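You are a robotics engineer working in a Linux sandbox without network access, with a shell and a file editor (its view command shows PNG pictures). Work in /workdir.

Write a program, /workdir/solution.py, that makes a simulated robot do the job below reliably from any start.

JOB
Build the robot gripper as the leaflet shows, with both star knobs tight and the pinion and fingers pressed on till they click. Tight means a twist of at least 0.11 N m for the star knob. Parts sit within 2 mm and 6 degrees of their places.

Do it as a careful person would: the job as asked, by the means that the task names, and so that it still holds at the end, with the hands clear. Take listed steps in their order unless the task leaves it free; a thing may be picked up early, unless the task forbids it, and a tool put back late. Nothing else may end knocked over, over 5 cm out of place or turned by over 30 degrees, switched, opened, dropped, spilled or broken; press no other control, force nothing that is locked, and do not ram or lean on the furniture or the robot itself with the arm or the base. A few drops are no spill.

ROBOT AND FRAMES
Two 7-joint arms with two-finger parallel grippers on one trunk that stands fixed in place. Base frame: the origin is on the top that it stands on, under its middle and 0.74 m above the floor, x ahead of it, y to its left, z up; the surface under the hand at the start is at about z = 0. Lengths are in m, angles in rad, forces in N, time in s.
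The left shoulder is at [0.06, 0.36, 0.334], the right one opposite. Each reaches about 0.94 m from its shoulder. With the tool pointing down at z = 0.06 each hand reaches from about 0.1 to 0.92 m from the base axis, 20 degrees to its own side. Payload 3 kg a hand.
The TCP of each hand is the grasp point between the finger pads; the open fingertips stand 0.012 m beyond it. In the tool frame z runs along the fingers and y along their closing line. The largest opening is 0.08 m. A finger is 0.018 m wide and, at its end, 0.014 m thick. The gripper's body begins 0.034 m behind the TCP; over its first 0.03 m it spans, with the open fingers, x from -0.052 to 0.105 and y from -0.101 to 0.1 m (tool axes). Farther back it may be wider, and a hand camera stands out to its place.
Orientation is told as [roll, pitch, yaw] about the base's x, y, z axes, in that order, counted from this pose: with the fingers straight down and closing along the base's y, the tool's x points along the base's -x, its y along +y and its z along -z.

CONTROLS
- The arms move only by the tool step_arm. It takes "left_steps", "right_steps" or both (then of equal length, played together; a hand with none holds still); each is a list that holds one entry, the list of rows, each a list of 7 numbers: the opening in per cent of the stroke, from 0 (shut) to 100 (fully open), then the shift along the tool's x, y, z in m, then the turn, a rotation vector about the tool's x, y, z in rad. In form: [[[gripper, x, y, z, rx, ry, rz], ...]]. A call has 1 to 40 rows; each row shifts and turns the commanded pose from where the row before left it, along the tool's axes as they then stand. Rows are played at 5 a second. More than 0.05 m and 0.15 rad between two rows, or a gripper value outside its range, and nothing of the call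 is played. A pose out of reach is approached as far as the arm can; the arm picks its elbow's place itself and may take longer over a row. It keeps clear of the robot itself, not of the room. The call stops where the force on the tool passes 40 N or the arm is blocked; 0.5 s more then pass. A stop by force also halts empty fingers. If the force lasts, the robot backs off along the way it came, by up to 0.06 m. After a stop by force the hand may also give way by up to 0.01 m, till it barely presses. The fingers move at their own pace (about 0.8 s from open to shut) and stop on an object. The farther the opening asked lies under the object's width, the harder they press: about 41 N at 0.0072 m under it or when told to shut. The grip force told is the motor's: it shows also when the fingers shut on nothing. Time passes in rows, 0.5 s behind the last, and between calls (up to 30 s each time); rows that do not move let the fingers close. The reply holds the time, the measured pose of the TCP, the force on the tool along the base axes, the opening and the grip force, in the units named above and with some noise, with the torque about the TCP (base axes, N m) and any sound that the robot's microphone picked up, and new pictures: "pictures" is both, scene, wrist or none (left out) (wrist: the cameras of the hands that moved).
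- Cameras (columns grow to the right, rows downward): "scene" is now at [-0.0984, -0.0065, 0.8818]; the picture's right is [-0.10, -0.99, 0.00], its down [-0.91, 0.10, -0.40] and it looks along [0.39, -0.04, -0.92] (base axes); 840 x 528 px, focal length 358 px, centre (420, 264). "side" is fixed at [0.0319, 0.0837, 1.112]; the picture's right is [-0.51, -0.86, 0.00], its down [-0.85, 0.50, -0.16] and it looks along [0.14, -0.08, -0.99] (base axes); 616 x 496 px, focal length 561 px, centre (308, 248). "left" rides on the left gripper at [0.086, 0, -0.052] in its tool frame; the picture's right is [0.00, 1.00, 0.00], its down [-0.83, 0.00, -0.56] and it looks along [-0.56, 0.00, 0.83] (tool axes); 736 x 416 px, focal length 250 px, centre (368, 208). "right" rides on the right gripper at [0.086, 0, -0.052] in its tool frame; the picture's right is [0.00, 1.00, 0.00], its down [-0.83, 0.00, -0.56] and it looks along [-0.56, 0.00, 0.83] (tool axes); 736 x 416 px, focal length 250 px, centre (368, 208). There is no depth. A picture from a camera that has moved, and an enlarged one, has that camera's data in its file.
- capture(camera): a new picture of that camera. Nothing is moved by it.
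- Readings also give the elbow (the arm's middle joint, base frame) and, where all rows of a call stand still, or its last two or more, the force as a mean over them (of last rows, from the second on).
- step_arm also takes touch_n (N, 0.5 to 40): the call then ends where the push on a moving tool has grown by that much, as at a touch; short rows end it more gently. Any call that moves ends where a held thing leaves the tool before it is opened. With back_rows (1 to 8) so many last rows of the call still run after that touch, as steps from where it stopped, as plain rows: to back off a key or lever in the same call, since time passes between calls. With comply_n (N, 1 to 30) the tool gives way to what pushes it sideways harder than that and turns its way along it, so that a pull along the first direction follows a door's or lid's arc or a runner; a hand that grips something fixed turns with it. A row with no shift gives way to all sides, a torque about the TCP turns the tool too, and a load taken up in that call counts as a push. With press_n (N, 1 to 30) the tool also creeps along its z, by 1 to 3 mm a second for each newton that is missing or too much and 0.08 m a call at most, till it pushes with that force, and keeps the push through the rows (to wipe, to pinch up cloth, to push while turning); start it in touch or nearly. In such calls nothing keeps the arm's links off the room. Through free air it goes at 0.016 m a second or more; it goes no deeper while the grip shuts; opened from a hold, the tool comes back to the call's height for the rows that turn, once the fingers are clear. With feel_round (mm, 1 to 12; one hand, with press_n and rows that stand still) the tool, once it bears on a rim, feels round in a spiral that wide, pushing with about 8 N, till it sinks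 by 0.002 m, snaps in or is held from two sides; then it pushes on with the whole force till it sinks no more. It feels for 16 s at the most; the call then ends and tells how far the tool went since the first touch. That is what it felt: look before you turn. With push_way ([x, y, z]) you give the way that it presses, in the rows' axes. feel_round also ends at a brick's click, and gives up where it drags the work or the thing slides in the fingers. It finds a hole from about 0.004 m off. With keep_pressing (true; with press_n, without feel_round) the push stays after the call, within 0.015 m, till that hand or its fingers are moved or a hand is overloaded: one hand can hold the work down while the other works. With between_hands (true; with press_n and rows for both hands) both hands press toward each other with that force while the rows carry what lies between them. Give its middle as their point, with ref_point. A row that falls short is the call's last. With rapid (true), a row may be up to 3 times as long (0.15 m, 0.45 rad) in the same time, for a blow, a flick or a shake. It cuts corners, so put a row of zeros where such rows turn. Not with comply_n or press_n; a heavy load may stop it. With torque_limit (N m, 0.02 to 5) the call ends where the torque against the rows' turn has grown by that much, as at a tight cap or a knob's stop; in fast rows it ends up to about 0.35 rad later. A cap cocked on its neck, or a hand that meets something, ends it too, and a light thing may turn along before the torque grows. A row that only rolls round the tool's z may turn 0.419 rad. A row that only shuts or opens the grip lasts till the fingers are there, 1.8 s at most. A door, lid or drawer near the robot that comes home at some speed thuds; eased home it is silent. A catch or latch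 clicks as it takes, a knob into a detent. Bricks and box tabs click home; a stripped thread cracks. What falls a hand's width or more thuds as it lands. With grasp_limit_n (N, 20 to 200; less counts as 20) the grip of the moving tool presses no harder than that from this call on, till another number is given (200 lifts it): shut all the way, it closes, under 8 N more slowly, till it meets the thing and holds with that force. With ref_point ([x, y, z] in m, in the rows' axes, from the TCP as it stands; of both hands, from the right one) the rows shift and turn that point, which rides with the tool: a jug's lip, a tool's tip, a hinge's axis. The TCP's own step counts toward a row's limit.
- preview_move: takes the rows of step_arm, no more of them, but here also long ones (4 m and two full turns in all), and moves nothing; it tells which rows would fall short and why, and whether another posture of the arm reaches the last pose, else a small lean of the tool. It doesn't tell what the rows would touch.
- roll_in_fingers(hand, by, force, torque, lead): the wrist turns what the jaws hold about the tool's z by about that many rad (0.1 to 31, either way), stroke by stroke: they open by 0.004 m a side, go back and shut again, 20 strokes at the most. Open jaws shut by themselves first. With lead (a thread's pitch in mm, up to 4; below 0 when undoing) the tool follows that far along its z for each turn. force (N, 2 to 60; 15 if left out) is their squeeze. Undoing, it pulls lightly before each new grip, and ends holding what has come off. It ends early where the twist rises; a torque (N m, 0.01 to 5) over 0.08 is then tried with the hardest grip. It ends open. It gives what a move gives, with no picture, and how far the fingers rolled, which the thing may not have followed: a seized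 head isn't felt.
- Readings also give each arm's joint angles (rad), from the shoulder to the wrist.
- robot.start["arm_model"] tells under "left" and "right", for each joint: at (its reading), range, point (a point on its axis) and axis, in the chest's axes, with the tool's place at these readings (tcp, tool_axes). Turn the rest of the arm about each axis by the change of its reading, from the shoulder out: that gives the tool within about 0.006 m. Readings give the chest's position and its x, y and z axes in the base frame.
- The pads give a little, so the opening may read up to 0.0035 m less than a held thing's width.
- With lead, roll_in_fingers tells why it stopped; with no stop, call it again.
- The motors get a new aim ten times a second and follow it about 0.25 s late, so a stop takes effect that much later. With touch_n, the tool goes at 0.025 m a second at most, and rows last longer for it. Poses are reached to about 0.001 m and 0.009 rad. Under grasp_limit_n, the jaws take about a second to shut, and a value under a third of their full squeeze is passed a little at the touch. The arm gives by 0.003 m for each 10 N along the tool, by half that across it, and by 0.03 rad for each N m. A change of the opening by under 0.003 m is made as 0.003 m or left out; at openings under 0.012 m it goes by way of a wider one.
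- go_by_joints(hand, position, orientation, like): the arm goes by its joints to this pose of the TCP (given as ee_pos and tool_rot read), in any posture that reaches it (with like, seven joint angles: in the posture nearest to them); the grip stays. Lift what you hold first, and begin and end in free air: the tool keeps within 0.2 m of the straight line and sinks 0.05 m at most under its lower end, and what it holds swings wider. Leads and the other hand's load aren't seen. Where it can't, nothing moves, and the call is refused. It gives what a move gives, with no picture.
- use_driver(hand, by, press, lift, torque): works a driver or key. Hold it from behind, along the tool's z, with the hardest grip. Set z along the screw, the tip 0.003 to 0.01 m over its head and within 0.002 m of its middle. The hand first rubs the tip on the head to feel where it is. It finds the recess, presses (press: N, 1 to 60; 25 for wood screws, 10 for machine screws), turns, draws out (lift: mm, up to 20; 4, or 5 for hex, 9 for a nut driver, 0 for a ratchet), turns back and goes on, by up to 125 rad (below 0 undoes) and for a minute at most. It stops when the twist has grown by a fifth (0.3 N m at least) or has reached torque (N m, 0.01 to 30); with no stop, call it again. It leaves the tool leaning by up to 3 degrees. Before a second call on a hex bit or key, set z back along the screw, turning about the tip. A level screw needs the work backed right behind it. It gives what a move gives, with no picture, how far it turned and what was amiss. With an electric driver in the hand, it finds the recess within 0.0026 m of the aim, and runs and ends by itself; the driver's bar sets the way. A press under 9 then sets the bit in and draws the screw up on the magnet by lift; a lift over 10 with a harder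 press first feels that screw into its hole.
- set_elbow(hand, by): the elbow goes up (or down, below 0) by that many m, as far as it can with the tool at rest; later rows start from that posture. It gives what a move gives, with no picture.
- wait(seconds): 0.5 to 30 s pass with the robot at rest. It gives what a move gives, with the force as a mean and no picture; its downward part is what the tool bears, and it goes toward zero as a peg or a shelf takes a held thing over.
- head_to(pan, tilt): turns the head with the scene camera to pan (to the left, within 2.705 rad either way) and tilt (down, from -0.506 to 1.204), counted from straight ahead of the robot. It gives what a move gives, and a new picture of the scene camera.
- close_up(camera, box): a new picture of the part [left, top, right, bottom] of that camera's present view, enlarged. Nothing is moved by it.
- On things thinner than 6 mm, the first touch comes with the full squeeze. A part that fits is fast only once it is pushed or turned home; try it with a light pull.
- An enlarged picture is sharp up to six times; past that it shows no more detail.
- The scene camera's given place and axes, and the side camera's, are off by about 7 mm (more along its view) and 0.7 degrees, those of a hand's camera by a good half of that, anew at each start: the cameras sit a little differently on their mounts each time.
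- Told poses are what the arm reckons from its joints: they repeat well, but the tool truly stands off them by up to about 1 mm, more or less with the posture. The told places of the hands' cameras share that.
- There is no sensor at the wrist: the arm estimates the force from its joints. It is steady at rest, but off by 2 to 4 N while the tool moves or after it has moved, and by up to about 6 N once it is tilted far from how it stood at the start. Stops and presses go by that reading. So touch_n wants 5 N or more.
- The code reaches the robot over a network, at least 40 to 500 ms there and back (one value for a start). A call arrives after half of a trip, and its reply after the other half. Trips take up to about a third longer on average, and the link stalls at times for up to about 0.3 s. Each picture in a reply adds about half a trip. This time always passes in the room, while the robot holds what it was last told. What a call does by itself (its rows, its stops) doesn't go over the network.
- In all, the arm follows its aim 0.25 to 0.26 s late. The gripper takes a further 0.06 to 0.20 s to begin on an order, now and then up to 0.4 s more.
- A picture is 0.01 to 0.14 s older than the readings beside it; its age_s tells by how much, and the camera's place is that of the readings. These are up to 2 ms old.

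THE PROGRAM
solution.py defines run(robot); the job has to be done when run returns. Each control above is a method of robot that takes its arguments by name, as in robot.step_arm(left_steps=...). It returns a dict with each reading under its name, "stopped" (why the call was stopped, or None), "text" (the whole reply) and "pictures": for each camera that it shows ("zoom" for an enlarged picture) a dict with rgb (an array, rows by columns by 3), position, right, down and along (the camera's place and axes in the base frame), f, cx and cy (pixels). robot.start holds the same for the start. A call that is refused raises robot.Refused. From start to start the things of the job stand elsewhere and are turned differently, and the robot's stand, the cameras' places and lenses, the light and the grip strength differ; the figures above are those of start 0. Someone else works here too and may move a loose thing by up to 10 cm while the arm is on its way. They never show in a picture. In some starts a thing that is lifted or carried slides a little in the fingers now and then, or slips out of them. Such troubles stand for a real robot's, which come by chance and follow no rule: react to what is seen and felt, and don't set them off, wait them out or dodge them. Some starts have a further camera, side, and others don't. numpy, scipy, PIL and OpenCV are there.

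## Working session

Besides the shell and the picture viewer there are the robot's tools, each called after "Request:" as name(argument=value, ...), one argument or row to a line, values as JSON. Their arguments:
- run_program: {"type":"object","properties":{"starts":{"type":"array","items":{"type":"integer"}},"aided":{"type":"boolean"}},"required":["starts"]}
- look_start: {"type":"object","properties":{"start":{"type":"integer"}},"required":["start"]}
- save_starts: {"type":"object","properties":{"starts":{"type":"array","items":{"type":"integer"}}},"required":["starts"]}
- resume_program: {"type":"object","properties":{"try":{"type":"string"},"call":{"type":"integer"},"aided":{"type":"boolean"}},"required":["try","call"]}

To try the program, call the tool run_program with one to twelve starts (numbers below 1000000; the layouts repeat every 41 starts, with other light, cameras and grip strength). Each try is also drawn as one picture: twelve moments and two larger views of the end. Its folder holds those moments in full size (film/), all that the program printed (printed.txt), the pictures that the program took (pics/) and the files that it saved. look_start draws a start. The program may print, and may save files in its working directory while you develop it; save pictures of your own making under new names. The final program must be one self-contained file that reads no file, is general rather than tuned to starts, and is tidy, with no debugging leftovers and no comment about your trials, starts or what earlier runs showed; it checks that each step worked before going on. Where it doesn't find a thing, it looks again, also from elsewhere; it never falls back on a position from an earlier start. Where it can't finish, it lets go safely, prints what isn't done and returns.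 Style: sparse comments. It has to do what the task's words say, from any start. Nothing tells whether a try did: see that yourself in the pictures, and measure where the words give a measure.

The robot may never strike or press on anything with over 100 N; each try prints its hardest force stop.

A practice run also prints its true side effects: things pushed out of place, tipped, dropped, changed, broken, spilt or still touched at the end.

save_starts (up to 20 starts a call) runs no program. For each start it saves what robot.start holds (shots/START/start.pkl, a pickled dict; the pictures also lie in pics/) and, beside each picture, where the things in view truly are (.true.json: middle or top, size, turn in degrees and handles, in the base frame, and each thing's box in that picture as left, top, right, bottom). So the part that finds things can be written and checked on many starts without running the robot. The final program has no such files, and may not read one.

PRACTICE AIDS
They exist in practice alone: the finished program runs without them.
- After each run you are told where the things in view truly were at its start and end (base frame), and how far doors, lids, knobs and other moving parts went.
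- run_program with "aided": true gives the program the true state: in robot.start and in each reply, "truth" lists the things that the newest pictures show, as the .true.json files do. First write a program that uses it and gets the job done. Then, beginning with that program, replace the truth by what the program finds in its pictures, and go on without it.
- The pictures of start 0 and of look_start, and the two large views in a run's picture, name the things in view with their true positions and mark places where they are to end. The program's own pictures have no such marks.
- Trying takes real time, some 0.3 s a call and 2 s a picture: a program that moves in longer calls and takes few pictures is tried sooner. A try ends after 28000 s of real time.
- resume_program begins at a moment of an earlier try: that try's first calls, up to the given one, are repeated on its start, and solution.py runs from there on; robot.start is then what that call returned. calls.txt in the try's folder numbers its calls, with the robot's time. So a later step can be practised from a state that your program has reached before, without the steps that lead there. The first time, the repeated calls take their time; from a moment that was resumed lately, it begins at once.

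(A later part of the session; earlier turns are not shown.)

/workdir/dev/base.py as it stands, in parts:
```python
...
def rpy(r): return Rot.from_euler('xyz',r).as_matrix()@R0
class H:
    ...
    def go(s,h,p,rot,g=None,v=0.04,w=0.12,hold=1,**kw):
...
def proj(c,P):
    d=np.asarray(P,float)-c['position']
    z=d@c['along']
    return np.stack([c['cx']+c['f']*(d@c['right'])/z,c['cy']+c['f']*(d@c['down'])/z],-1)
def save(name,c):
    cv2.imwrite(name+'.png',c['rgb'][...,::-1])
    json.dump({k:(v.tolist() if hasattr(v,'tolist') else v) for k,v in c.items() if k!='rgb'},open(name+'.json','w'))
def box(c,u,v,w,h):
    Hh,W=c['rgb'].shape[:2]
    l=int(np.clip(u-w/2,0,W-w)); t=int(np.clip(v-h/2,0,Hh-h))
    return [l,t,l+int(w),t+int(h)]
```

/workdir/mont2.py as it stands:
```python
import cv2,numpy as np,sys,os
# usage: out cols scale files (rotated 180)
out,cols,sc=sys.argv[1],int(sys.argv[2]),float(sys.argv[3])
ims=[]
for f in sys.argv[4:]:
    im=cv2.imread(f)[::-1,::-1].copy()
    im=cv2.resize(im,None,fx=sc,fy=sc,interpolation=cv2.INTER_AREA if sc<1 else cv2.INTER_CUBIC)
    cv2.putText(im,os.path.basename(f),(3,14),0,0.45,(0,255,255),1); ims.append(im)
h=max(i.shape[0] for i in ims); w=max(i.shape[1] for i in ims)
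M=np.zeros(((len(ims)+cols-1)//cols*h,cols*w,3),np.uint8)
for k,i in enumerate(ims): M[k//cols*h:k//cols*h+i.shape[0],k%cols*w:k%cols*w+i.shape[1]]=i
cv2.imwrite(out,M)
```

```bash
cd /workdir/runs/009_start0; cut -c1-420 printed.txt | head -22; python3 ../../mont2.py ../../v/b.png 2 1 h0.png hz?.png
```

```text
right t 1.6 at [ 0.4    -0.1804  0.3003] err mm [ 0.  -0.4  0.3] mrad [0. 0. 0.] F [2.1, -1.0, -1.3] w 0.08 0.1 None
left t 3.7 at [0.4    0.2995 0.3498] err mm [ 0.  -0.5 -0.2] mrad [ 0. -2.  2.] F [1.2, -1.4, -0.8] w 0.08 0.1 None
left t 7.5 at [0.3999 0.1397 0.3093] err mm [-0.1 -0.3 -0.7] mrad [-2.   1.9  1.4] F [0.1, 2.0, -2.6] w 0.08 0.1 None
right t 11.5 at [ 0.3998 -0.1804  0.3006] err mm [-0.2 -0.4  0.6] mrad [-2.  -0.   0.2] F [0.3, -0.5, -0.6] w 0.08 0.1 None
right t 14.7 at [ 0.4002 -0.1801  0.2992] err mm [ 0.2 -0.1 -0.8] mrad [ 1.9 -0.6 -1.4] F [-1.4, -2.0, -0.3] w 0.08 0.1 None
right t 19.8 at [ 0.4002 -0.1805  0.299 ] err mm [ 0.2 -0.5 -1. ] mrad [-0.8 -2.7  4. ] F [-1.9, -1.5, -0.4] w 0.08 0.1 None
right t 24.2 at [ 0.4005 -0.1804  0.3011] err mm [ 0.5 -0.4  1.1] mrad [ 0.   2.  -2.2] F [-0.6, -1.4, -0.7] w 0.08 0.2 None
right t 28.1 at [ 0.4001 -0.1802  0.2991] err mm [ 0.1 -0.2 -0.9] mrad [ 0. -1.  5.] F [-1.6, -1.4, 1.1] w 0.08 0.0 None
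0 [0.4001, -0.1801, 0.2993] [0.0, -0.001, 0.003] [-1.5, -1.3, 1.2] 29.1
0 [0.4001, -0.1801, 0.2993] [0.0, -0.001, 0.003] [-1.6, -1.4, 1.2] 30.1
0.0003 [0.4001, -0.1801, 0.2993] [0.0, -0.001, 0.003] [-1.7, -1.4, 1.1] 31.2
0.0003 [0.4001, -0.1801, 0.2993] [0.0, -0.001, 0.003] [-1.7, -1.4, 1.1] 32.2
0.0003 [0.399, -0.1802, 0.2993] [0.0, -0.003, 0.003] [-0.7, -0.4, 1.8] 33.2
-0.0003 [0.399, -0.1802, 0.2993] [0.0, -0.001, 0.003] [-0.7, -0.5, 1.7] 34.3
-0.0003 [0.4001, -0.1805, 0.2993] [0.0, -0.001, 0.003] [-1.4, -0.3, 2.2] 35.3
-0.0003 [0.4, -0.1804, 0.2994] [0.0, -0.001, 0.003] [-1.4, -0.4, 2.3] 36.4
0.001 [0.3991, -0.1802, 0.2991] [0.0, -0.003, 0.003] [-0.3, -0.4, 1.5] 37.4
-0.001 [0.3999, -0.1805, 0.2991] [0.0, -0.001, 0.003] [-0.4, -0.6, 1.3] 38.4
{'stopped': None, 'text': 'right hand would fall short: row 1 (row 1: joint 4 at its end (1 is at the shoulder); short by 0.245 m and 0.0 rad; no clear posture reaches the last pose from here)', 'right hand would fall short': 'row 1 (row 1: joint 4 at its end (1 is at the shoulder); short by 0.245 m and 0.0 rad; no clear posture reaches the last pose from here)', 'truth': [{'name': 'gripper body', 'centre': [0.396, -
{'stopped': None, 'text': 'every row is in reach', 'every row is in reach': '', 'truth': [{'name': 'gripper body', 'centre': [0.396, -0.115, 0.03], 'size': [0.148, 0.056, 0.06], 'yaw': -116.0, 'tilt': 0, 'foot_top_z': [0.0, 0.06]}, {'name': 'servo', 'centre': [0.271, 0.049, 0.021], 'size': [0.054, 0.02, 0.041], 'yaw': 151.0, 'tilt': 0, 'foot_top_z': [0.0, 0.041]}, {'name': 'slotted cover', 'centre': [0.425, -0.285, 0
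time: 41.4
left_ee_pos: [0.3998, 0.1399, 0.3094]
```

View /workdir/v/b.png

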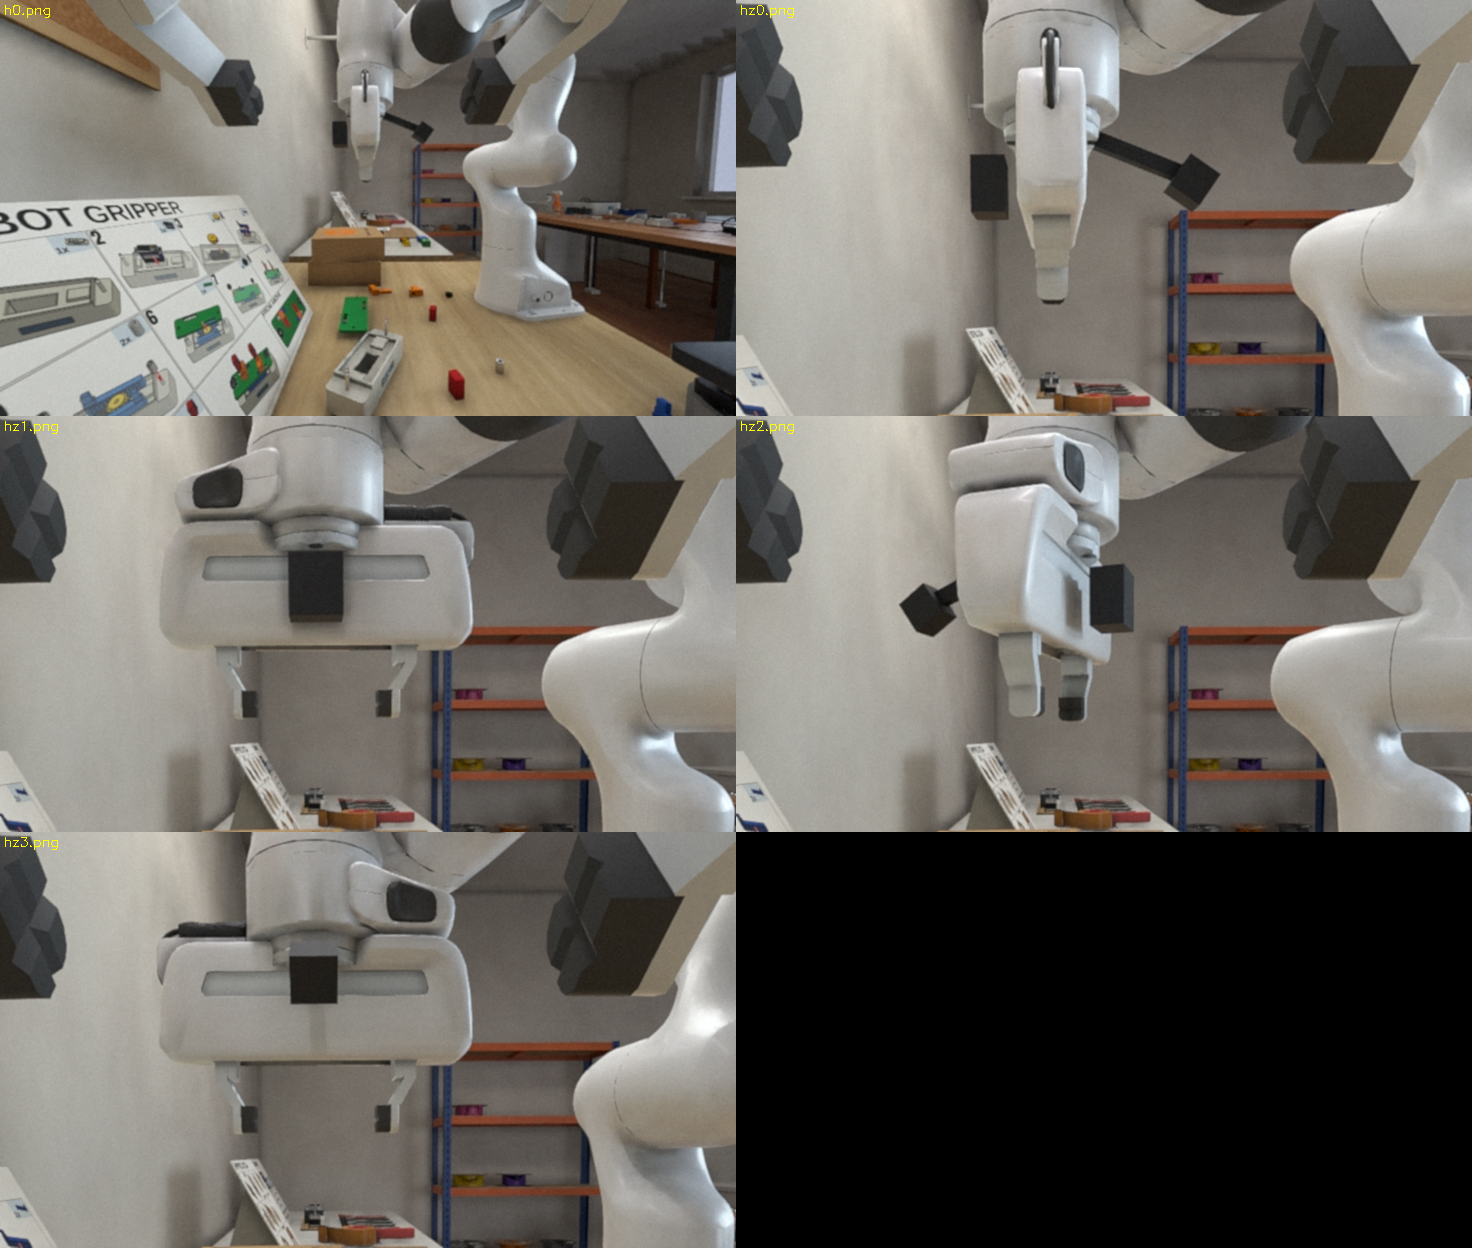

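```bash
cd /workdir; cat > dev/util.py <<'E'
import json, cv2, numpy as np
def load(name):
    c=json.load(open(name+'.json'))
    for k in('position','right','down','along'): c[k]=np.array(c[k])
    c['rgb']=cv2.imread(name+'.png')[...,::-1].copy()
    return c
E
cat > dev/tri.py <<'E'
import sys; sys.path.insert(0,'/workdir/dev')
from util import *
from scipy.spatial.transform import Rotation as Rot
from scipy.optimize import least_squares
def ray(c,u,v,sc=1.3,ox=0,oy=0):
    H,W=c['rgb'].shape[:2]
    u=W-(u-ox)/sc; v=H-(v-oy)/sc
    return c['along']+c['right']*(u-c['cx'])/c['f']+c['down']*(v-c['cy'])/c['f']
def bp(c,cen,yaw,u,v,axis,val,**k):
    R=Rot.from_euler('z',yaw,degrees=True).as_matrix()
    o=R.T@(c['position']-cen)*1000; d=R.T@ray(c,u,v,**k)
    return np.round(o+d*(val-o[axis])/d[axis],1)
c=load('/workdir/runs/007_start0/body_0'); cen=np.array([.396,-.115,0]); yaw=-116
print('bottom front',bp(c,cen,yaw,478,489,2,0))
y0=bp(c,cen,yaw,478,489,2,0)[1]
print('deck front',bp(c,cen,yaw,150,452,1,y0),'wall chamfer',bp(c,cen,yaw,478,444,1,y0),bp(c,cen,yaw,166,444,1,y0),bp(c,cen,yaw,790,444,1,y0))
for z in (28,30,32,34):
    print(z,'deck',bp(c,cen,yaw,180,172,2,z),bp(c,cen,yaw,150,452,2,z),bp(c,cen,yaw,58,405,2,z),bp(c,cen,yaw,898,405,2,z))
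z=32
for n,(u,v,z) in dict(p1=(318,243,32),p2=(536,244,32),p3=(303,357,32),p4=(540,357,32),i1=(324,252,31),i2=(529,252,31),pad1=(228,242,35),pad2=(272,242,35),pad3=(208,349,32),pad4=(262,350,32),q1=(592,242,35),q2=(725,242,35),q3=(598,351,32),q4=(744,351,32),w1=(221,157,38),w2=(737,157,38),w3=(233,173,37),w4=(722,173,37),w5=(240,187,32),w6=(715,187,32),s1=(85,228,60),s2=(870,228,60),sb=(138,297,32)).items(): print(n,bp(c,cen,yaw,u,v,2,z))
c=load('/workdir/runs/007_start0/servo_1'); cen=np.array([.271,.049,0]); yaw=151;k=dict(ox=957,oy=541)
b=bp(c,cen,yaw,1430,1031,2,0,**k);print('servo bottom',b)
for u,v in[(1430,995),(1430,948),(1195,912),(1657,912),(1140,930),(1140,920)]: print(bp(c,cen,yaw,u,v,1,b[1],**k))
for n,(u,v,z) in dict(a=(1205,706,34),b=(1645,706,34),d1=(1165,776,28),d2=(1154,880,28),d3=(1686,776,28),d4=(1696,878,28),s=(1305,766,41),s1=(1270,772,40),s2=(1341,772,40),c1=(1241,795,35),c2=(1378,795,35),e=(1120,900,28),e2=(1731,900,28)).items(): print(n,bp(c,cen,yaw,u,v,2,z,**k))
c=load('/workdir/runs/008_start9/rack_3'); cen=np.array([.357,.028,0]); yaw=163
b=bp(c,cen,yaw,1470,869,2,0,**k);print('rack bottom',b)
for u,v in[(1213,822),(1743,822),(1229,869),(1719,869)]: print(bp(c,cen,yaw,u,v,1,b[1],**k))
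for n,(u,v,z) in dict(a=(1221,757,18),t0=(1260,737,18),t1=(1293,737,18),t11=(1625,737,18),p1=(1681,705,36),p2=(1752,705,36),p3=(1687,754,35),p4=(1760,754,35),s1=(1655,818,18),s2=(1742,818,18),s3=(1660,792,25),s4=(1751,792,25),s5=(1655,748,25)).items(): print(n,bp(c,cen,yaw,u,v,2,z,**k))
c=load('/workdir/runs/007_start0/cover_0'); cen=np.array([.425,-.285,0]); yaw=-90;k=dict(sc=1,oy=1248)
for n,(u,v) in dict(h1=(91,1468),h2=(634,1466),h1a=(76,1468),h1b=(107,1468),a=(164,1383),b=(324,1383),c=(160,1414),d=(323,1414),e=(405,1527),f=(586,1527),g=(406,1568),h=(594,1568),top=(360,1367),bot=(360,1588),l=(27,1560),r=(700,1560)).items(): print(n,bp(c,cen,yaw,u,v,2,17,**k))
E
python3 dev/tri.py
```

```text
bottom front [  0.4 -31.9   0. ]
deck front [-56.4 -31.9  27.9] wall chamfer [  0.3 -31.9  33.3] [-52.1 -31.9  33. ] [ 52.5 -31.9  33.5]
28 deck [-61.5  24.4  28. ] [-56.3 -31.9  28. ] [-74.3 -23.9  28. ] [ 74.9 -23.7  28. ]
30 deck [-60.7  23.2  30. ] [-55.6 -32.4  30. ] [-73.4 -24.5  30. ] [ 74.  -24.3  30. ]
32 deck [-60.  22.  32.] [-54.9 -32.9  32. ] [-72.4 -25.1  32. ] [ 73.  -24.9  32. ]
34 deck [-59.2  20.8  34. ] [-54.2 -33.4  34. ] [-71.5 -25.7  34. ] [ 72.1 -25.5  34. ]
p1 [-30.5   6.1  32. ]
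p2 [11.5  5.9 32. ]
p3 [-30.9 -16.5  32. ]
p4 [ 11.4 -16.4  32. ]
i1 [-29.3   4.6  31. ]
i2 [10.1  4.7 31. ]
pad1 [-46.9   4.8  35. ]
pad2 [-38.6   4.8  35. ]
pad3 [-48.1 -15.   32. ]
pad4 [-38.4 -15.2  32. ]
q1 [21.8  4.8 35. ]
q2 [47.   4.9 35. ]
q3 [ 21.8 -15.3  32. ]
q4 [ 47.9 -15.3  32. ]
w1 [-50.2  21.8  38. ]
w2 [51.3 21.9 38. ]
w3 [-47.6  18.7  37. ]
w4 [48.1 18.9 37. ]
w5 [-47.3  18.5  32. ]
w6 [47.8 18.6 32. ]
s1 [-62.6  -5.3  60. ]
s2 [62.8 -5.2 60. ]
sb [-62.8  -5.1  32. ]
servo bottom [ 0.6 13.   0. ]
[ 0.5 13.  11.2]
[ 0.5 13.  24. ]
[20.3 13.  32.8]
[-18.7  13.   32.3]
[25.6 13.  28.7]
[25.2 13.  31. ]
a [20.8 -6.  34. ]
b [-19.   -5.8  34. ]
d1 [24.9 -2.  28. ]
d2 [24.9  8.2 28. ]
d3 [-23.1  -1.7  28. ]
d4 [-23.    8.2  28. ]
s [10.9  3.5 41. ]
s1 [13.9  3.6 40. ]
s2 [ 7.9  3.6 40. ]
c1 [16.8  3.3 35. ]
c2 [ 5.   3.3 35. ]
e [27.8 10.  28. ]
e2 [-25.9  10.2  28. ]
rack bottom [ 5.2 -1.5  0. ]
[-29.9  -1.5  16.5]
[41.6 -1.5 16.4]
[-30.   -1.5  -0. ]
[41.8 -1.5 -0.2]
a [-29.5   7.5  18. ]
t0 [-24.3  10.6  18. ]
t1 [-19.7  10.6  18. ]
t11 [26.6 10.6 18. ]
p1 [30.6  5.4 36. ]
p2 [39.5  5.4 36. ]
p3 [30.8 -0.9 35. ]
p4 [39.7 -0.9 35. ]
s1 [29.5 -1.6 18. ]
s2 [41.1 -1.6 18. ]
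s3 [29.1 -1.2 25. ]
s4 [40.8 -1.2 25. ]
s5 [29.1  5.2 25. ]
h1 [-64.2  -4.3  17. ]
h2 [63.  -3.9 17. ]
h1a [-67.8  -4.3  17. ]
h1b [-60.5  -4.3  17. ]
a [-50.8  18.9  17. ]
b [-10.3  18.8  17. ]
c [-50.4  10.   17. ]
d [-10.2  10.   17. ]
e [  9.  -18.5  17. ]
f [ 49.2 -18.5  17. ]
g [  8.9 -27.5  17. ]
h [ 49.3 -27.5  17. ]
top [-1.2 23.6 17. ]
bot [ -1.  -31.7  17. ]
l [-73.4 -25.8  17. ]
r [ 72.5 -25.8  17. ]
```

```bash
mkdir -p /workdir/src; cd /workdir/src; cat > 00_head.py <<'E'
"""Builds the robot gripper kit. Part frames and models are in mm, everything else in m."""
import itertools
import math

import cv2
import numpy as np
from scipy.spatial import ConvexHull
from scipy.spatial.transform import Rotation

MM = 0.001
PI = math.pi
UP = np.array([0.0, 0.0, 1.0])
DOWN = np.diag([-1.0, 1.0, -1.0])
HANDS = ("left", "right")


# ---------------------------------------------------------------- poses

def pose(p=(0, 0, 0), R=None):
    T = np.eye(4)
    T[:3, 3] = p
    if R is not None:
        T[:3, :3] = R
    return T


def turn(v):
    return cv2.Rodrigues(np.array(v, float))[0]


def rotvec(R):
    return Rotation.from_matrix(R).as_rotvec()


def rz(a):
    return turn((0, 0, a))


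def at(x=0.0, y=0.0, z=0.0, yaw=0.0):
    return pose(np.array([x, y, z]) * MM, rz(yaw))


def inv(T):
    return pose(-T[:3, :3].T @ T[:3, 3], T[:3, :3].T)


def put(T, P):
    return np.asarray(P) @ T[:3, :3].T + T[:3, 3]


def nudge(T, d):
    """Shifts and turns T along its own axes."""
    return T @ pose(d[:3], turn(d[3:]))


def offset(A, B):
    """The nudge that takes A to B."""
    D = inv(A) @ B
    return np.r_[D[:3, 3], rotvec(D[:3, :3])]


def lifted(T, h):
    return pose(UP * h) @ T


def heading(T):
    return math.atan2(T[1, 0], T[0, 0])


def wrap(a, period=2 * PI):
    return (a + period / 2) % period - period / 2


def unit(v):
    return v / np.maximum(np.linalg.norm(v, axis=-1, keepdims=True), 1e-12)


def dist(a, b=0.0):
    return float(np.linalg.norm(np.asarray(a) - b))

E
cat > 10_shape.py <<'E'

# ---------------------------------------------------------------- part models

def rect(x0, x1, y0, y1, z, r=0.0, n=4):
    if not r:
        return np.array([[x1, y1, z], [x0, y1, z], [x0, y0, z], [x1, y0, z]], float)
    hubs = rect(x0 + r, x1 - r, y0 + r, y1 - r, z)
    arcs = [(k + np.linspace(0, 1, n + 1)) * PI / 2 for k in range(4)]
    return np.vstack([c + r * np.c_[np.cos(a), np.sin(a), 0 * a] for c, a in zip(hubs, arcs)])


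def block(x0, x1, y0, y1, z0, z1, bevel=0.0, r=0.0):
    """Rings of a box whose top edge is bevelled inward (outward below 0, as at a hole's mouth)."""
    rings = [rect(x0, x1, y0, y1, z0, r), rect(x0, x1, y0, y1, z1 - abs(bevel), r)]
    if bevel:
        rings.append(rect(x0 + bevel, x1 - bevel, y0 + bevel, y1 - bevel, z1, r and max(r - bevel, 0.3)))
    return rings


def lathe(x, y, profile, n=32):
    a = np.arange(n) * 2 * PI / n
    return [np.c_[x + r * np.cos(a), y + r * np.sin(a), z + 0 * a] for r, z in profile]


def planes(points):
    return np.unique(np.round(ConvexHull(points).equations, 7), axis=0)


def span(hull, P, D):
    """Where the rays P + t D enter and leave a convex hull."""
    gap = P @ hull[:, :3].T + hull[:, 3]
    rate = D @ hull[:, :3].T
    rate[np.abs(rate) < 1e-9] = 1e-9
    t = -gap / rate
    return np.where(rate < 0, t, -np.inf).max(1), np.where(rate > 0, t, np.inf).min(1)


class Shape:
    """A part as lofted solids and holes, with sample points along its edges."""

    def __init__(self, spacing=1.0):
        self.spacing, self.solids, self.holes, self.rows = spacing * MM, [], [], []

    def add(self, rings, hole=False, solid=True, mute=(), ribs=True, frame=None):
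        V = np.array(rings) * MM
        W = np.roll(V, -1, 1)
        side = unit(np.cross(W[:-1] - V[:-1] + W[1:] - V[1:], V[1:] - V[:-1] + W[1:] - W[:-1]))
        cap = np.broadcast_to(UP, V[:1].shape)
        faces = np.concatenate([-cap, -side if hole else side, cap])
        edges = [(V[k], W[k], faces[k], faces[k + 1]) for k in range(len(V)) if k not in mute]
        if ribs:
            edges += [(V[k - 1], V[k], np.roll(faces[k], 1, 0), faces[k]) for k in range(1, len(V))]
        F = np.eye(4) if frame is None else frame
        corners = put(F, V.reshape(-1, 3))
        if hole:
            self.holes.append(planes(corners))
        elif solid:
            self.solids.append((corners, planes(corners)))
        for group in edges:
            for a, b, n1, n2 in zip(*group):
                n = self.count(dist(a, b))
                for t in (np.arange(n) + 0.5) / n:
                    self.rows.append(np.r_[put(F, a + t * (b - a)), F[:3, :3] @ unit(b - a), F[:3, :3] @ n1,
                                           F[:3, :3] @ n2, dist(a, b) / n / MM, len(self.holes) * hole])
        return self

    def count(self, length):
        return max(1, round(length / self.spacing))

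    def done(self):
        A = np.array(self.rows)
        self.P, self.tangent, self.n1, self.n2 = A[:, 0:3], A[:, 3:6], A[:, 6:9], A[:, 9:12]
        self.length, self.hole = A[:, 12], A[:, 13]
        self.crease = (self.n1 * self.n2).sum(1) < 0.85
        self.corners = np.vstack([c for c, _ in self.solids])
        self.low, self.high = self.corners.min(0), self.corners.max(0)
        self.middle = (self.low + self.high) / 2
        self.radius = dist(self.high, self.low) / 2
        return self

    def hides(self, P, eye):
        D = unit(eye - P)
        hidden = np.zeros(len(P), bool)
        for corners, hull in self.solids:
            hub = corners.mean(0)
            near = np.linalg.norm(np.cross(hub - P, D), axis=1) < np.linalg.norm(corners - hub, axis=1).max()
            near &= ~hidden
            enter, leave = span(hull + [0, 0, 0, 0.03 * MM], P[near], D[near])
            hidden[near] = leave > np.maximum(enter, 0.05 * MM)
        return hidden

    def outline(self, T, eye, others=()):
        """Indices of the samples that can be seen from eye."""
        e = put(inv(T), eye)
        f1, f2 = ((e - self.P) * self.n1).sum(1) > 0, ((e - self.P) * self.n2).sum(1) > 0
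        idx = np.flatnonzero((f1 ^ f2) | (self.crease & f1 & f2))
        P = self.P[idx]
        for k, hull in enumerate(self.holes):
            inside = self.hole[idx] == k + 1
            D = unit(e - P[inside])
            P[inside] += D * np.clip(span(hull - [0, 0, 0, 0.01 * MM], P[inside], D)[1], 0, 0.05)[:, None]
        seen = ~self.hides(P, e)
        for shape, S in others:
            seen[seen] = ~shape.hides(put(inv(S) @ T, P[seen]), put(inv(S), eye))
        return idx[seen]

E
cat > 20_fit.py <<'E'

# ---------------------------------------------------------------- fitting models to pictures

class View:
    """A picture with its camera's true pose (x right, y down, z along)."""

    def __init__(self, picture, mount=np.zeros(6), tool=None):
        self.rgb, self.tool = picture["rgb"], tool
        self.told = pose(picture["position"], Rotation.from_matrix(
            np.c_[picture["right"], picture["down"], picture["along"]]).as_matrix())
        self.f, self.c = picture["f"], np.array([picture["cx"], picture["cy"]]) - 0.5
        self.size = np.array(self.rgb.shape[1::-1])
        self.lab = cv2.cvtColor(cv2.GaussianBlur(self.rgb.astype(np.float32) / 255, (0, 0), 0.9), cv2.COLOR_RGB2LAB)
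        self.remount(mount)

    def remount(self, mount):
        self.T = nudge(self.told, mount)
        self.eye = self.T[:3, 3]

    def project(self, P):
        Q = (np.asarray(P) - self.eye) @ self.T[:3, :3]
        return self.c + self.f * Q[..., :2] / np.maximum(Q[..., 2:], 1e-3)

    def ground(self, uv, z=0.0):
        """Where the rays through these pixels meet the height z."""
        q = (np.asarray(uv, float) - self.c) / self.f
        D = q[..., :1] * self.T[:3, 0] + q[..., 1:] * self.T[:3, 1] + self.T[:3, 2]
        return self.eye + D * (z - self.eye[2]) / np.minimum(D[..., 2:], -1e-3)

    def scale(self, P):
        """Pixels per metre at P."""
        return self.f / np.maximum((np.asarray(P) - self.eye) @ self.T[:3, 2], 1e-3)

    def shows(self, uv, margin=0.0):
        return ((uv > margin) & (uv < self.size - 1 - margin)).all(-1)

    def edges(self, shape, T, others=(), margin=4):
        """The model's visible samples: index, pixel, direction across the edge and weight."""
        idx = shape.outline(T, self.eye, others)
        P = put(T, shape.P[idx])
        uv = self.project(P)
        along = self.project(P + 1e-4 * shape.tangent[idx] @ T[:3, :3].T) - uv
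        weight = shape.length[idx] * np.minimum(1, np.linalg.norm(along, axis=1) / (1e-4 * self.scale(P)))
        keep = self.shows(uv, margin)
        return idx[keep], uv[keep], (unit(along)[:, ::-1] * [1, -1])[keep], weight[keep]


class Match:
    """The picture edges found within reach of a model's edges."""

    def __init__(self, view, shape, T, reach, others=()):
        idx, uv, normal, weight = view.edges(shape, T, others)
        self.view, self.total, self.px = view, weight.sum(), float(view.scale(put(T, shape.middle)))
        window = max(reach * self.px, 1.5)
        s = np.arange(-math.ceil(window) - 2, math.ceil(window) + 2.1, 0.5)
        strength = np.zeros((len(idx), len(s) - 2))
        if len(idx):
            line = uv[:, None] + s[:, None] * normal[:, None]
            side = (normal[:, ::-1] * [1, -1])[:, None]
            colour = sum(cv2.remap(view.lab, (line + k * side).astype(np.float32), None, cv2.INTER_CUBIC,
                                   borderMode=cv2.BORDER_REPLICATE) for k in (-1.5, 0, 1.5)) / 3
            strength = np.linalg.norm(colour[:, 2:] - colour[:, :-2], axis=2)
        a, b, c, s = strength[:, :-2], strength[:, 1:-1], strength[:, 2:], s[2:-2]
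        merit = np.where((b >= a) & (b > c) & (np.abs(s) <= window + 0.5), b / (b + 2) * np.exp(-(s / window) ** 2), 0)
        rows, k = np.arange(len(idx)), merit.argmax(1)
        a, b, c = a[rows, k], b[rows, k], c[rows, k]
        shift = s[k] + 0.25 * (a - c) / np.minimum(a - 2 * b + c, -1e-6)
        ok = (merit[rows, k] > 0) & (b > 0.45)
        self.idx, self.P, self.normal = idx[ok], shape.P[idx[ok]], normal[ok]
        self.level = ((uv * normal).sum(1) + shift)[ok]
        self.weight = (weight * b ** 2 / (b ** 2 + 1))[ok]

    def errors(self, T):
        return ((self.view.project(put(T, self.P)) * self.normal).sum(1) - self.level) / self.px

    def support(self, T, tolerance=0.15 * MM):
        return float(self.weight @ np.exp(-(self.errors(T) / max(tolerance, 0.8 / self.px)) ** 2))


def solve(errors, weight, x, sigma, tolerance, rounds=3):
    """Robust least squares, with x held near 0 by a prior of that sigma."""
    free = np.flatnonzero(sigma)
    for _ in range(rounds):
        e = errors(x)
        J = np.stack([(errors(x + 1e-6 * (np.arange(len(x)) == i)) - e) / 1e-6 for i in free], 1)
        w = weight / (1 + (e / tolerance) ** 2) ** 2 / (0.25 * MM) ** 2
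        prior = 1 / np.asarray(sigma)[free] ** 2
        x = x.copy()
        x[free] -= np.linalg.solve(J.T * w @ J + np.diag(prior), J.T @ (w * e) + prior * x[free])
    return x


def refine(views, shape, T0, sigma, others=(), start=None, reaches=(0.9, 0.5, 0.3, 0.2)):
    """The pose near T0 that best fits the edges, and the share of the model's edges that it explains."""
    x = np.zeros(6) if start is None else offset(T0, start) * (np.asarray(sigma) > 0)
    for reach in np.array(reaches) * MM:
        found = [Match(v, shape, nudge(T0, x), reach, others) for v in views]
        weight = np.concatenate([m.weight for m in found])
        if len(weight) < 10:
            return T0, 0.0
        tolerance = max(reach * 0.6, 0.7 / min(m.px for m in found))
        x = solve(lambda y: np.concatenate([m.errors(nudge(T0, y)) for m in found]), weight, x, sigma, tolerance)
    T = nudge(T0, x)
    return T, sum(m.support(T) for m in found) / sum(m.total for m in found)


def edge_maps(view, grain, P):
    """Edge strength in 8 directions, on a copy of the picture with pixels of about that grain."""
    k = min(1.0, 1 / (grain * float(view.scale(P))))
    lab = cv2.resize(view.lab, None, fx=k, fy=k, interpolation=cv2.INTER_AREA)
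    gx, gy = cv2.Sobel(lab, -1, 1, 0) / 8, cv2.Sobel(lab, -1, 0, 1) / 8
    raw = np.array([np.linalg.norm(gx * math.cos(a) + gy * math.sin(a), axis=2) for a in np.arange(8) * PI / 8])
    net = np.maximum(raw - 0.7 * np.roll(raw, 4, 0), 0)
    return np.pad(net / (net + 2.5), ((0, 0), (1, 1), (1, 1))), k


def sweep(view, shape, T0, ranges, others=(), grain=0.5 * MM, keep=3):
    """Tries a grid of nudges of T0 and gives the best few distinct poses."""
    idx, uv, normal, weight = view.edges(shape, T0, others, margin=-20)
    if len(idx) < 10:
        return []
    pick = np.searchsorted(np.cumsum(weight), (np.arange(260) + 0.5) / 260 * weight.sum())
    P, uv, normal = shape.P[idx[pick]], uv[pick], normal[pick]
    maps, k = edge_maps(view, grain, put(T0, shape.middle))
    J = np.stack([view.project(put(nudge(T0, d), P)) - uv for d in np.eye(6) * 1e-4]) * 1e4 * k
    steps = 1.5 / np.maximum(np.sqrt((J ** 2).sum(2).mean(1)), 1e-6)
    axes = [np.linspace(-r, r, 2 * math.ceil(r / s) + 1) for r, s in zip(ranges, steps)]
    grid = np.stack(np.meshgrid(*axes, indexing="ij"), -1).reshape(-1, 6).astype(np.float32)
    way = np.round(np.arctan2(normal[:, 1], normal[:, 0]) * 8 / PI).astype(int) % 8
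    base, J = ((uv + 0.5) * k + 1).astype(np.float32), J.astype(np.float32)
    score = np.concatenate([
        maps[way, np.clip((base[:, 1] + g @ J[..., 1]).astype(np.int32), 0, maps.shape[1] - 1),
             np.clip((base[:, 0] + g @ J[..., 0]).astype(np.int32), 0, maps.shape[2] - 1)].mean(1)
        for g in np.array_split(grid, len(grid) // 2000 + 1)])
    best = []
    while len(best) < keep and score.max() > (0.8 * best[0][0] if best else 0):
        i = score.argmax()
        best.append((score[i], nudge(T0, grid[i].astype(float))))
        score[(np.abs(grid - grid[i]) <= 1.6 * steps).all(1)] = 0
    return [T for _, T in best]


def locate(view, shape, T0, ranges, sigma, others=(), grain=0.5 * MM):
    fits = [refine([view], shape, T0, sigma, others, T) for T in sweep(view, shape, T0, ranges, others, grain)]
    return max(fits, key=lambda f: f[1], default=(T0, 0.0))

E
cat > ../dev/lib.py <<'E'
import glob, sys
sys.path.insert(0,'/workdir/dev')
for _f in sorted(glob.glob('/workdir/src/[0-9]*.py')):
    exec(compile(open(_f).read(),_f,'exec'))
from util import load
def draw(view, items, scale=1.0, flip=True, others=None):
    im=cv2.resize(view.rgb[...,::-1].copy(),None,fx=scale,fy=scale,interpolation=cv2.INTER_CUBIC)
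    for k,(shape,T) in enumerate(items):
        oth=[o for o in items if o[1] is not T] if others is None else others
        idx,uv,n,w=view.edges(shape,T,oth,margin=0)
        for p in (uv+0.5)*scale-0.5:
            cv2.circle(im,(int(round(p[0]*16)),int(round(p[1]*16))),14,[(0,255,0),(255,0,255),(255,255,0),(0,255,255)][k%4],-1,cv2.LINE_AA,4)
    return im[::-1,::-1].copy() if flip else im
def sheet(ims,cols,out):
    h=max(i.shape[0] for i in ims); w=max(i.shape[1] for i in ims)
    M=np.zeros(((len(ims)+cols-1)//cols*h,cols*w,3),np.uint8)
    for k,i in enumerate(ims): M[k//cols*h:k//cols*h+i.shape[0],k%cols*w:k%cols*w+i.shape[1]]=i
    cv2.imwrite(out,M)
np.set_printoptions(precision=3,suppress=True,linewidth=160)
E
cat > ../dev/pmodels.py <<'E'
from lib import *
class Frozen(Shape):
    counts=None
    def __init__(s,spacing,counts=None):
        super().__init__(spacing); s.given=counts; s.counts=[]
    def count(s,l):
        n=s.given[len(s.counts)] if s.given is not None else super().count(l)
        s.counts.append(n); return n
PB=dict(deck=30,r=8,px=20.3,py=10.3,pc=-10,pb=1,floor=3,a0=-48,a1=-38,ay=10,az=33,ab=1,b0=22,b1=48,wy=24.5,wx=52,wi=48.5,wz=36,wb=1,sx=64,sr=2.5,ez=36,ey=24.5)
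def body(p,counts=None):
    s=Frozen(1.5,counts); d=p['deck']
    s.add(block(-74,74,-28,28,0,d,r=p['r']))
    s.add(block(p['pc']-p['px'],p['pc']+p['px'],-p['py'],p['py'],p['floor'],d,-p['pb']),hole=True,mute=(0,))
    s.add(block(p['a0'],p['a1'],-p['ay'],p['ay'],d,p['az'],p['ab']))
    s.add(block(p['b0'],p['b1'],-p['ay'],p['ay'],d,p['az'],p['ab']))
    for k in(0,PI):
        s.add(block(-p['wx'],p['wx'],p['wy'],28,d,p['wz'],p['wb']),frame=at(yaw=k))
        s.add(block(p['wi'],p['wx'],-p['ey'],p['ey'],d,p['ez'],p['wb']),frame=at(yaw=k))
        s.add(lathe(p['sx'],0,[(p['sr'],d),(p['sr'],58.5),(p['sr']-1,60)],16),frame=at(yaw=k),mute=(1,2))
    return s.done()
PS=dict(top=33,bev=0.6,r=1.5,e0=27,e1=29.5,ey=9,er=2,br=6,bz=34.5,sr=3,sb=0.8,sx=10,dx=24,dy=5,dr=1.7,p0=11.2,p1=24)
def servo(p,counts=None):
    s=Frozen(1,counts)
    s.add(block(-20,20,-10,10,0,p['top'],p['bev'],p['r']))
    s.add(block(-27,27,-p['ey'],p['ey'],p['e0'],p['e1'],r=p['er']))
    s.add(lathe(p['sx'],0,[(p['br'],p['top']),(p['br'],p['bz'])]),mute=(0,))
    s.add(lathe(p['sx'],0,[(p['sr'],p['bz']),(p['sr'],41-p['sb']),(p['sr']-p['sb'],41)],24),mute=(0,))
    for x in(-1,1):
        for y in(-1,1): s.add(lathe(x*p['dx'],y*p['dy'],[(p['dr'],p['e1']),(p['dr'],p['e1']+0.05)],16),solid=False,mute=(0,),ribs=False)
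    return s.done()
def bundle(build,p,views,poses,which,mounts,mid,free,reaches,tsig=0.0,msig=(4e-3,)*3+(0.008,)*3,psig=[3e-3,3e-3,0,0,0,.05],dsig=2.0,fixm=False,verbose=True):
    """views[i] sees poses[which[i]] with mounts[mid[i]]"""
    p=dict(p); counts=build(p).counts
    nP,nM,nV=len(poses),len(mounts),len(views)
    p0=np.array([p[k] for k in free],float)
    x=np.zeros(6*nP+6*nM+6*nV+len(free))
    sig=np.r_[np.tile(psig,nP),np.tile(np.array(msig)*(not fixm),nM),np.tile([tsig]*3+[tsig*4]*3,nV),[dsig*MM]*len(free)]
    cache={}
    def shape_of(x):
        key=x[len(x)-len(free):].tobytes()
        if key not in cache: cache[key]=build({**p,**dict(zip(free,p0+x[len(x)-len(free):]/MM))},counts)
        return cache[key]
    def setup(x):
        for i,v in enumerate(views): v.remount(mounts[mid[i]]+x[6*(nP+mid[i]):][:6]+x[6*(nP+nM+i):][:6])
        return [nudge(poses[k],x[6*k:][:6]) for k in range(nP)]
    for reach in reaches:
        Ts=setup(x); S=shape_of(x)
        ms=[Match(v,S,Ts[which[i]],reach*MM) for i,v in enumerate(views)]
        def err(y):
            Ts=setup(y); S=shape_of(y)
            for m in ms: m.P=S.P[m.idx]
            return np.concatenate([m.errors(Ts[which[i]]) for i,m in enumerate(ms)])
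        x=solve(err,np.concatenate([m.weight for m in ms]),x,sig,reach*0.6*MM,rounds=2)
        e=err(x); Ts=setup(x); cache.clear()
        if verbose: print(reach,'med',round(np.median(abs(e))/MM,3),np.array([m.support(Ts[which[i]])/m.total for i,m in enumerate(ms)]))
    p.update({k:round(float(v),2) for k,v in zip(free,p0+x[len(x)-len(free):]/MM)})
    return p,Ts,[mounts[k]+x[6*(nP+k):][:6] for k in range(nM)],x[6*(nP+nM):][:6*nV].reshape(-1,6)
E
cd ../dev; cat > t1.py <<'E'
from pmodels import *
import time
vs=[View(load(f'/workdir/runs/007_start0/body_{i}')) for i in(0,1)]
S=body(PB); T0=at(396,-115,0,np.radians(-116))
ims=[]
for v in vs:
    t=time.time()
    T,q=locate(v,S,T0,[.006,.006,.003,0,0,.02],[.005,.005,.005,0,0,.02])
    print(offset(T0,T)*1000,q,time.time()-t)
    ims.append(draw(v,[(S,T)],1.3))
vs=[View(load(f'/workdir/runs/007_start0/servo_{i}')) for i in(0,1)]
S=servo(PS); T0=at(271,49,0,np.radians(151))
for v in vs:
    T,q=locate(v,S,T0,[.006,.006,.003,0,0,.02],[.005,.005,.005,0,0,.02])
    print(offset(T0,T)*1000,q)
    ims.append(draw(v,[(S,T)],1.3))
sheet(ims,2,'/workdir/v/a.png')
E
python3 t1.py
```

```text
[ 0.141 -4.016 -0.358  0.     0.    -0.775] 0.42820547252574015 0.22547554969787598
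[ 3.288 -1.186 -0.294  0.     0.    -3.29 ] 0.4827535535038645 0.18738436698913574
[ 3.664 -0.537  0.102  0.     0.    -3.883] 0.5290691220657499
[0.929 3.074 0.107 0.    0.    0.274] 0.4870850917469052
```

View /workdir/v/a.png

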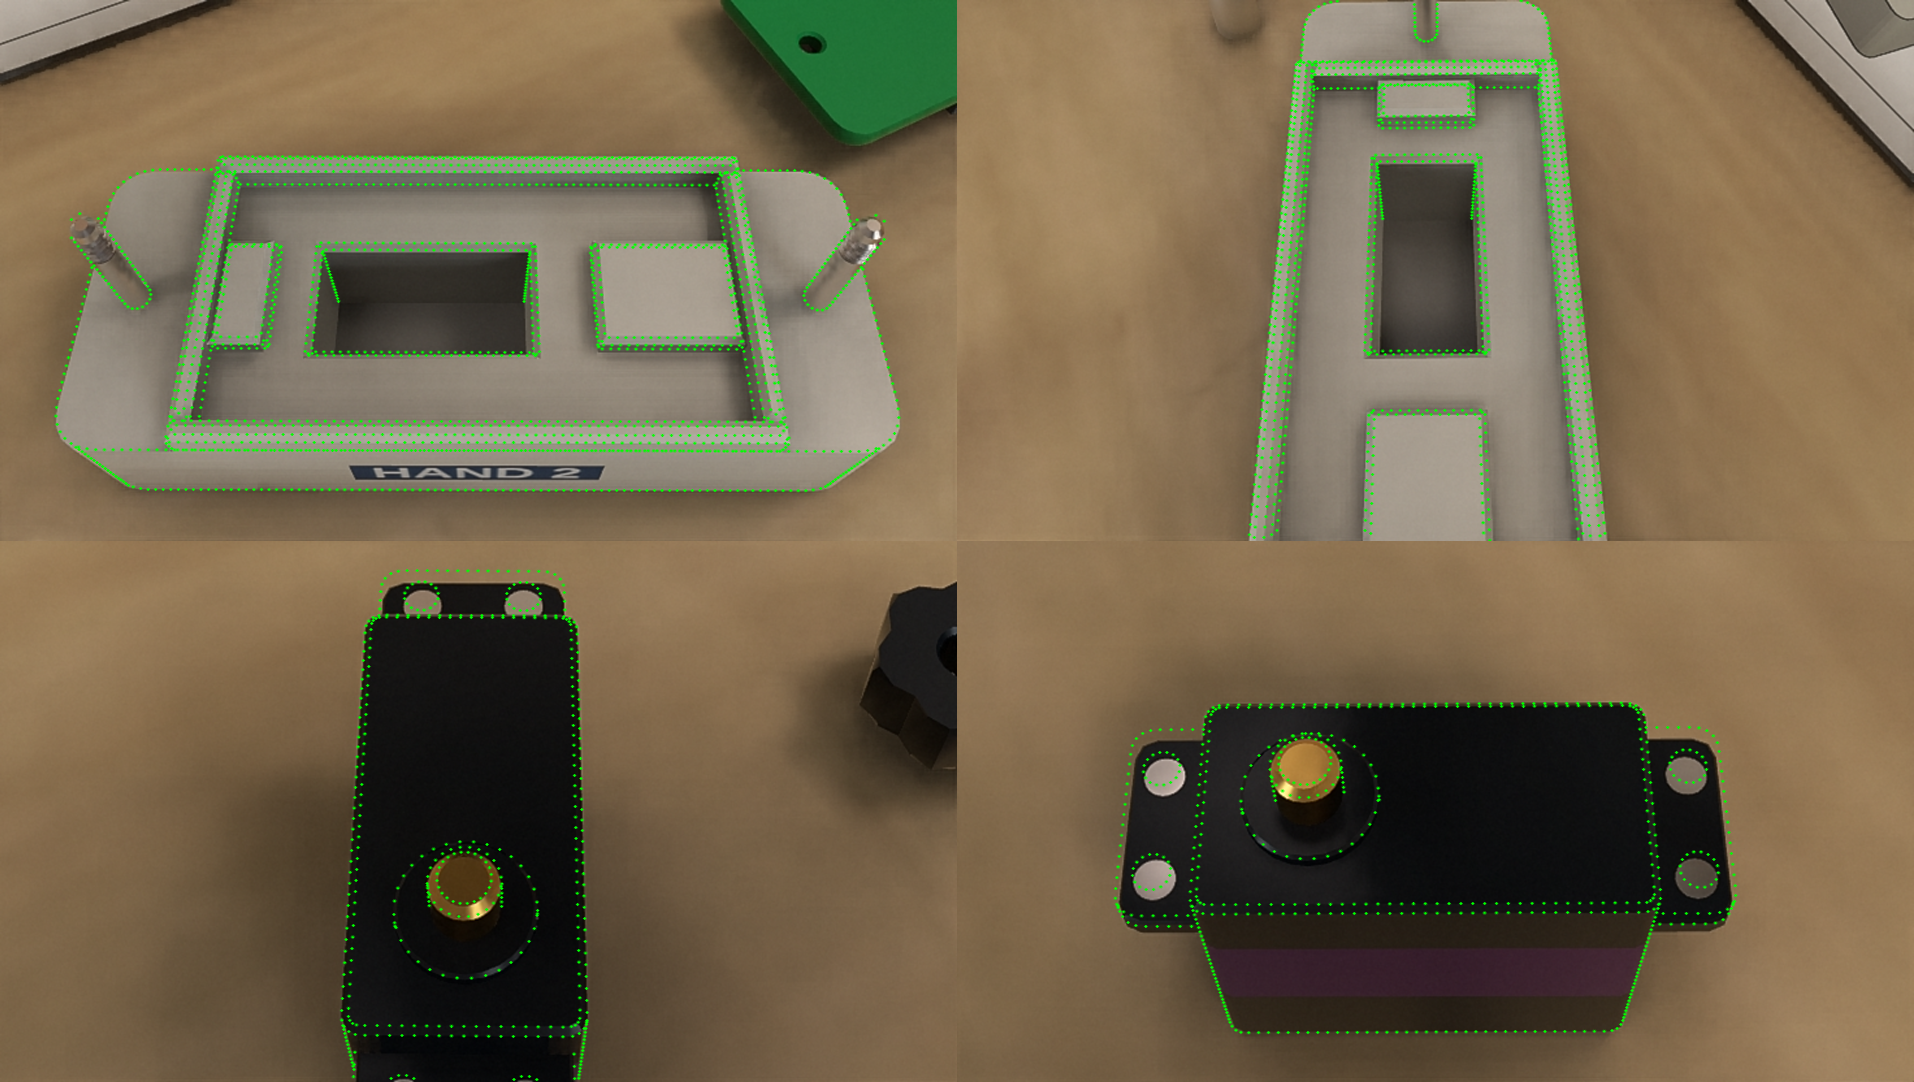

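```bash
cd /workdir; sed -i 's/^        print(h,.t.,s.last/        if s.last["stopped"] or np.linalg.norm(q-p)>0.003: print(h,"t",s.last/' dev/base.py; cat dev/base.py > solution.py; cat >> solution.py <<'E'
def run(robot):
    h=H(robot)
    h.go('left',[0.35,0.6,0.35],[0,0,0])
    h.go('right',[0.40,-0.15,0.28],[0,0,0])
    def zoom(name,P,size):
        p,R=h.pose('right')
        c=dict(position=p+R@[0.086,0,-0.052],right=R@[0,1,0],down=R@[-.8276,0,-.5613],along=R@[-.5613,0,.8276],f=249.5,cx=368,cy=208,rgb=np.zeros((416,736)))
        u,v=proj(c,P); d=(P-c['position'])@c['along']
        w=min(736,max(123,size*250/d))
        z=robot.close_up(camera='right',box=box(c,u,v,w,w*416/736))['pictures']['zoom']
        z['ee']=h.last['right_ee_pos'];z['rot']=h.last['right_tool_rot'];z['q']=h.last['right_joint angles'];z['w']=h.last['right_grip_width']
        save(name,z)
    def shoot(name,P,yaw,ang,d,size):
        R=rpy([0,0,yaw]); P=np.array(P)
        p=P-R@(np.array([0.086,0,-0.052])+d*np.array([-np.sin(ang),0,np.cos(ang)]))
        h.go('right',p,R,hold=2)
        zoom(name,P,size)
    B=[0.396,-0.115,0.033]
    for k,(y,a,d) in enumerate([(-1.9,.4,.17),(-1.2,.7,.19),(-0.454,.7,.18),(0.3,.15,.15),(1.117,.5,.2),(1.8,.6,.18),(2.6,.3,.16)]):
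        shoot(f'body_{k}',B,y,a,d,0.19)
    shoot('step_0',B,-0.454,.4,.15,0.15)
    for k in range(1,9):
        h.last=robot.step_arm(right_steps=[[[100,0.0003*(k<5),0.0003*(k>=5),0,0,0,0],[100,0,0,0,0,0,0]]])
        zoom(f'step_{k}',np.array(B),0.15)
    for name,P,d,size,y0 in [('servo',[0.271,0.049,0.022],0.15,0.11,-0.5),('pinion',[0.403,0.047,0.004],0.14,0.06,0),('spacer',[0.39,-0.009,0.009],0.155,0.06,0),('knob',[0.27,-0.011,0.007],0.15,0.06,0),('tip',[0.28,-0.085,0.014],0.155,0.08,0.24),('rack',[0.246,0.23,0.018],0.16,0.12,1.0),('cover',[0.425,-0.285,0.015],0.18,0.19,0)]:
        ys=[-0.8,0,1.0,1.9] if name!='rack' else [-1.57,-0.7,0,1.57]
        if name=='cover': ys=[1.2,0.5,0,-0.4]
        for k,(y,a) in enumerate(zip(ys,[.75,.15,.5,.75])):
            shoot(f'{name}_{k}',P,y0+y,a,d*(1 if a>0.6 else 0.88),size)
        if name in('tip','rack'): h.go('right',h.pose('right')[0]+[0,0,0.06],h.pose('right')[1])
    h.go('right',[0.35,-0.15,0.25],[0,0,0])
    for k,g in enumerate([100,50,25,0]):
        h.go('right',[0.35,-0.15,0.25],[0,0,0],g=g,hold=6)
        p,R=h.pose('right')
        zoom(f'jaw_{k}',p+R@[0,0.0004*g,-0.008],0.085)
E
```

```text
(no output)
```

Request:
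run_program(
  starts=[0],
)

```text
start 0: the program ran to its end; ended at 149 s after 101 calls; force stops 0; side effects: none; picture: runs/010_start0/film.png
truly, at the start (base frame, m): gripper body middle [0.396, -0.115, 0.03], turned -116.0 degrees; servo middle [0.271, 0.049, 0.021], turned 151.0 degrees; slotted cover middle [0.425, -0.285, 0.015], turned -90.0 degrees; toothed rack middle [0.246, 0.23, 0.018], turned -123.0 degrees; spacer middle [0.201, -0.124, 0.009], turned 68.0 degrees; finger tip middle [0.261, -0.278, 0.014], turned -22.0 degrees; toothed rack middle [0.068, -0.002, 0.018], turned -91.0 degrees; spacer middle [0.39, -0.009, 0.009], turned 119.0 degrees; finger tip middle [0.28, -0.085, 0.014], turned -166.0 degrees; pinion middle [0.403, 0.047, 0.004], turned 137.0 degrees; star knob middle [0.191, -0.385, 0.007], turned -120.0 degrees; gripper finger middle [0.276, -0.418, 0.007], turned -81.0 degrees; star knob middle [0.27, -0.011, 0.007], turned 101.0 degrees; gripper finger middle [0.363, -0.419, 0.007], turned -159.0 degrees; leaflet middle [0.612, -0.09, 0.133], turned -89.0 degrees; carton of orange filament middle [0.46, -0.576, 0.105], turned -85.0 degrees
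truly, at the end (base frame, m): gripper body middle [0.396, -0.115, 0.03], turned -116.0 degrees; servo middle [0.271, 0.049, 0.021], turned 151.0 degrees; slotted cover middle [0.425, -0.285, 0.015], turned -90.0 degrees; toothed rack middle [0.246, 0.23, 0.018], turned -123.0 degrees; spacer middle [0.201, -0.124, 0.009], turned 68.0 degrees; finger tip middle [0.261, -0.278, 0.014], turned -22.0 degrees; toothed rack middle [0.068, -0.002, 0.018], turned -91.0 degrees; spacer middle [0.39, -0.009, 0.009], turned 119.0 degrees; finger tip middle [0.28, -0.085, 0.014], turned -166.0 degrees; pinion middle [0.403, 0.047, 0.004], turned 137.0 degrees; star knob middle [0.191, -0.385, 0.007], turned -120.0 degrees; gripper finger middle [0.276, -0.418, 0.007], turned -81.0 degrees; star knob middle [0.27, -0.011, 0.007], turned 101.0 degrees; gripper finger middle [0.363, -0.419, 0.007], turned -159.0 degrees; leaflet middle [0.612, -0.09, 0.133], turned -89.0 degrees; gearbox cover middle [0.4, 0.525, 0.012], turned -85.0 degrees
right t 116.8 at [0.2284 0.2303 0.0831] err mm [  1.8 -12.1   0. ] mrad [-7.1  1.8 94. ] F [0.1, -2.7, 0.1] w 0.08 0.1 None
```

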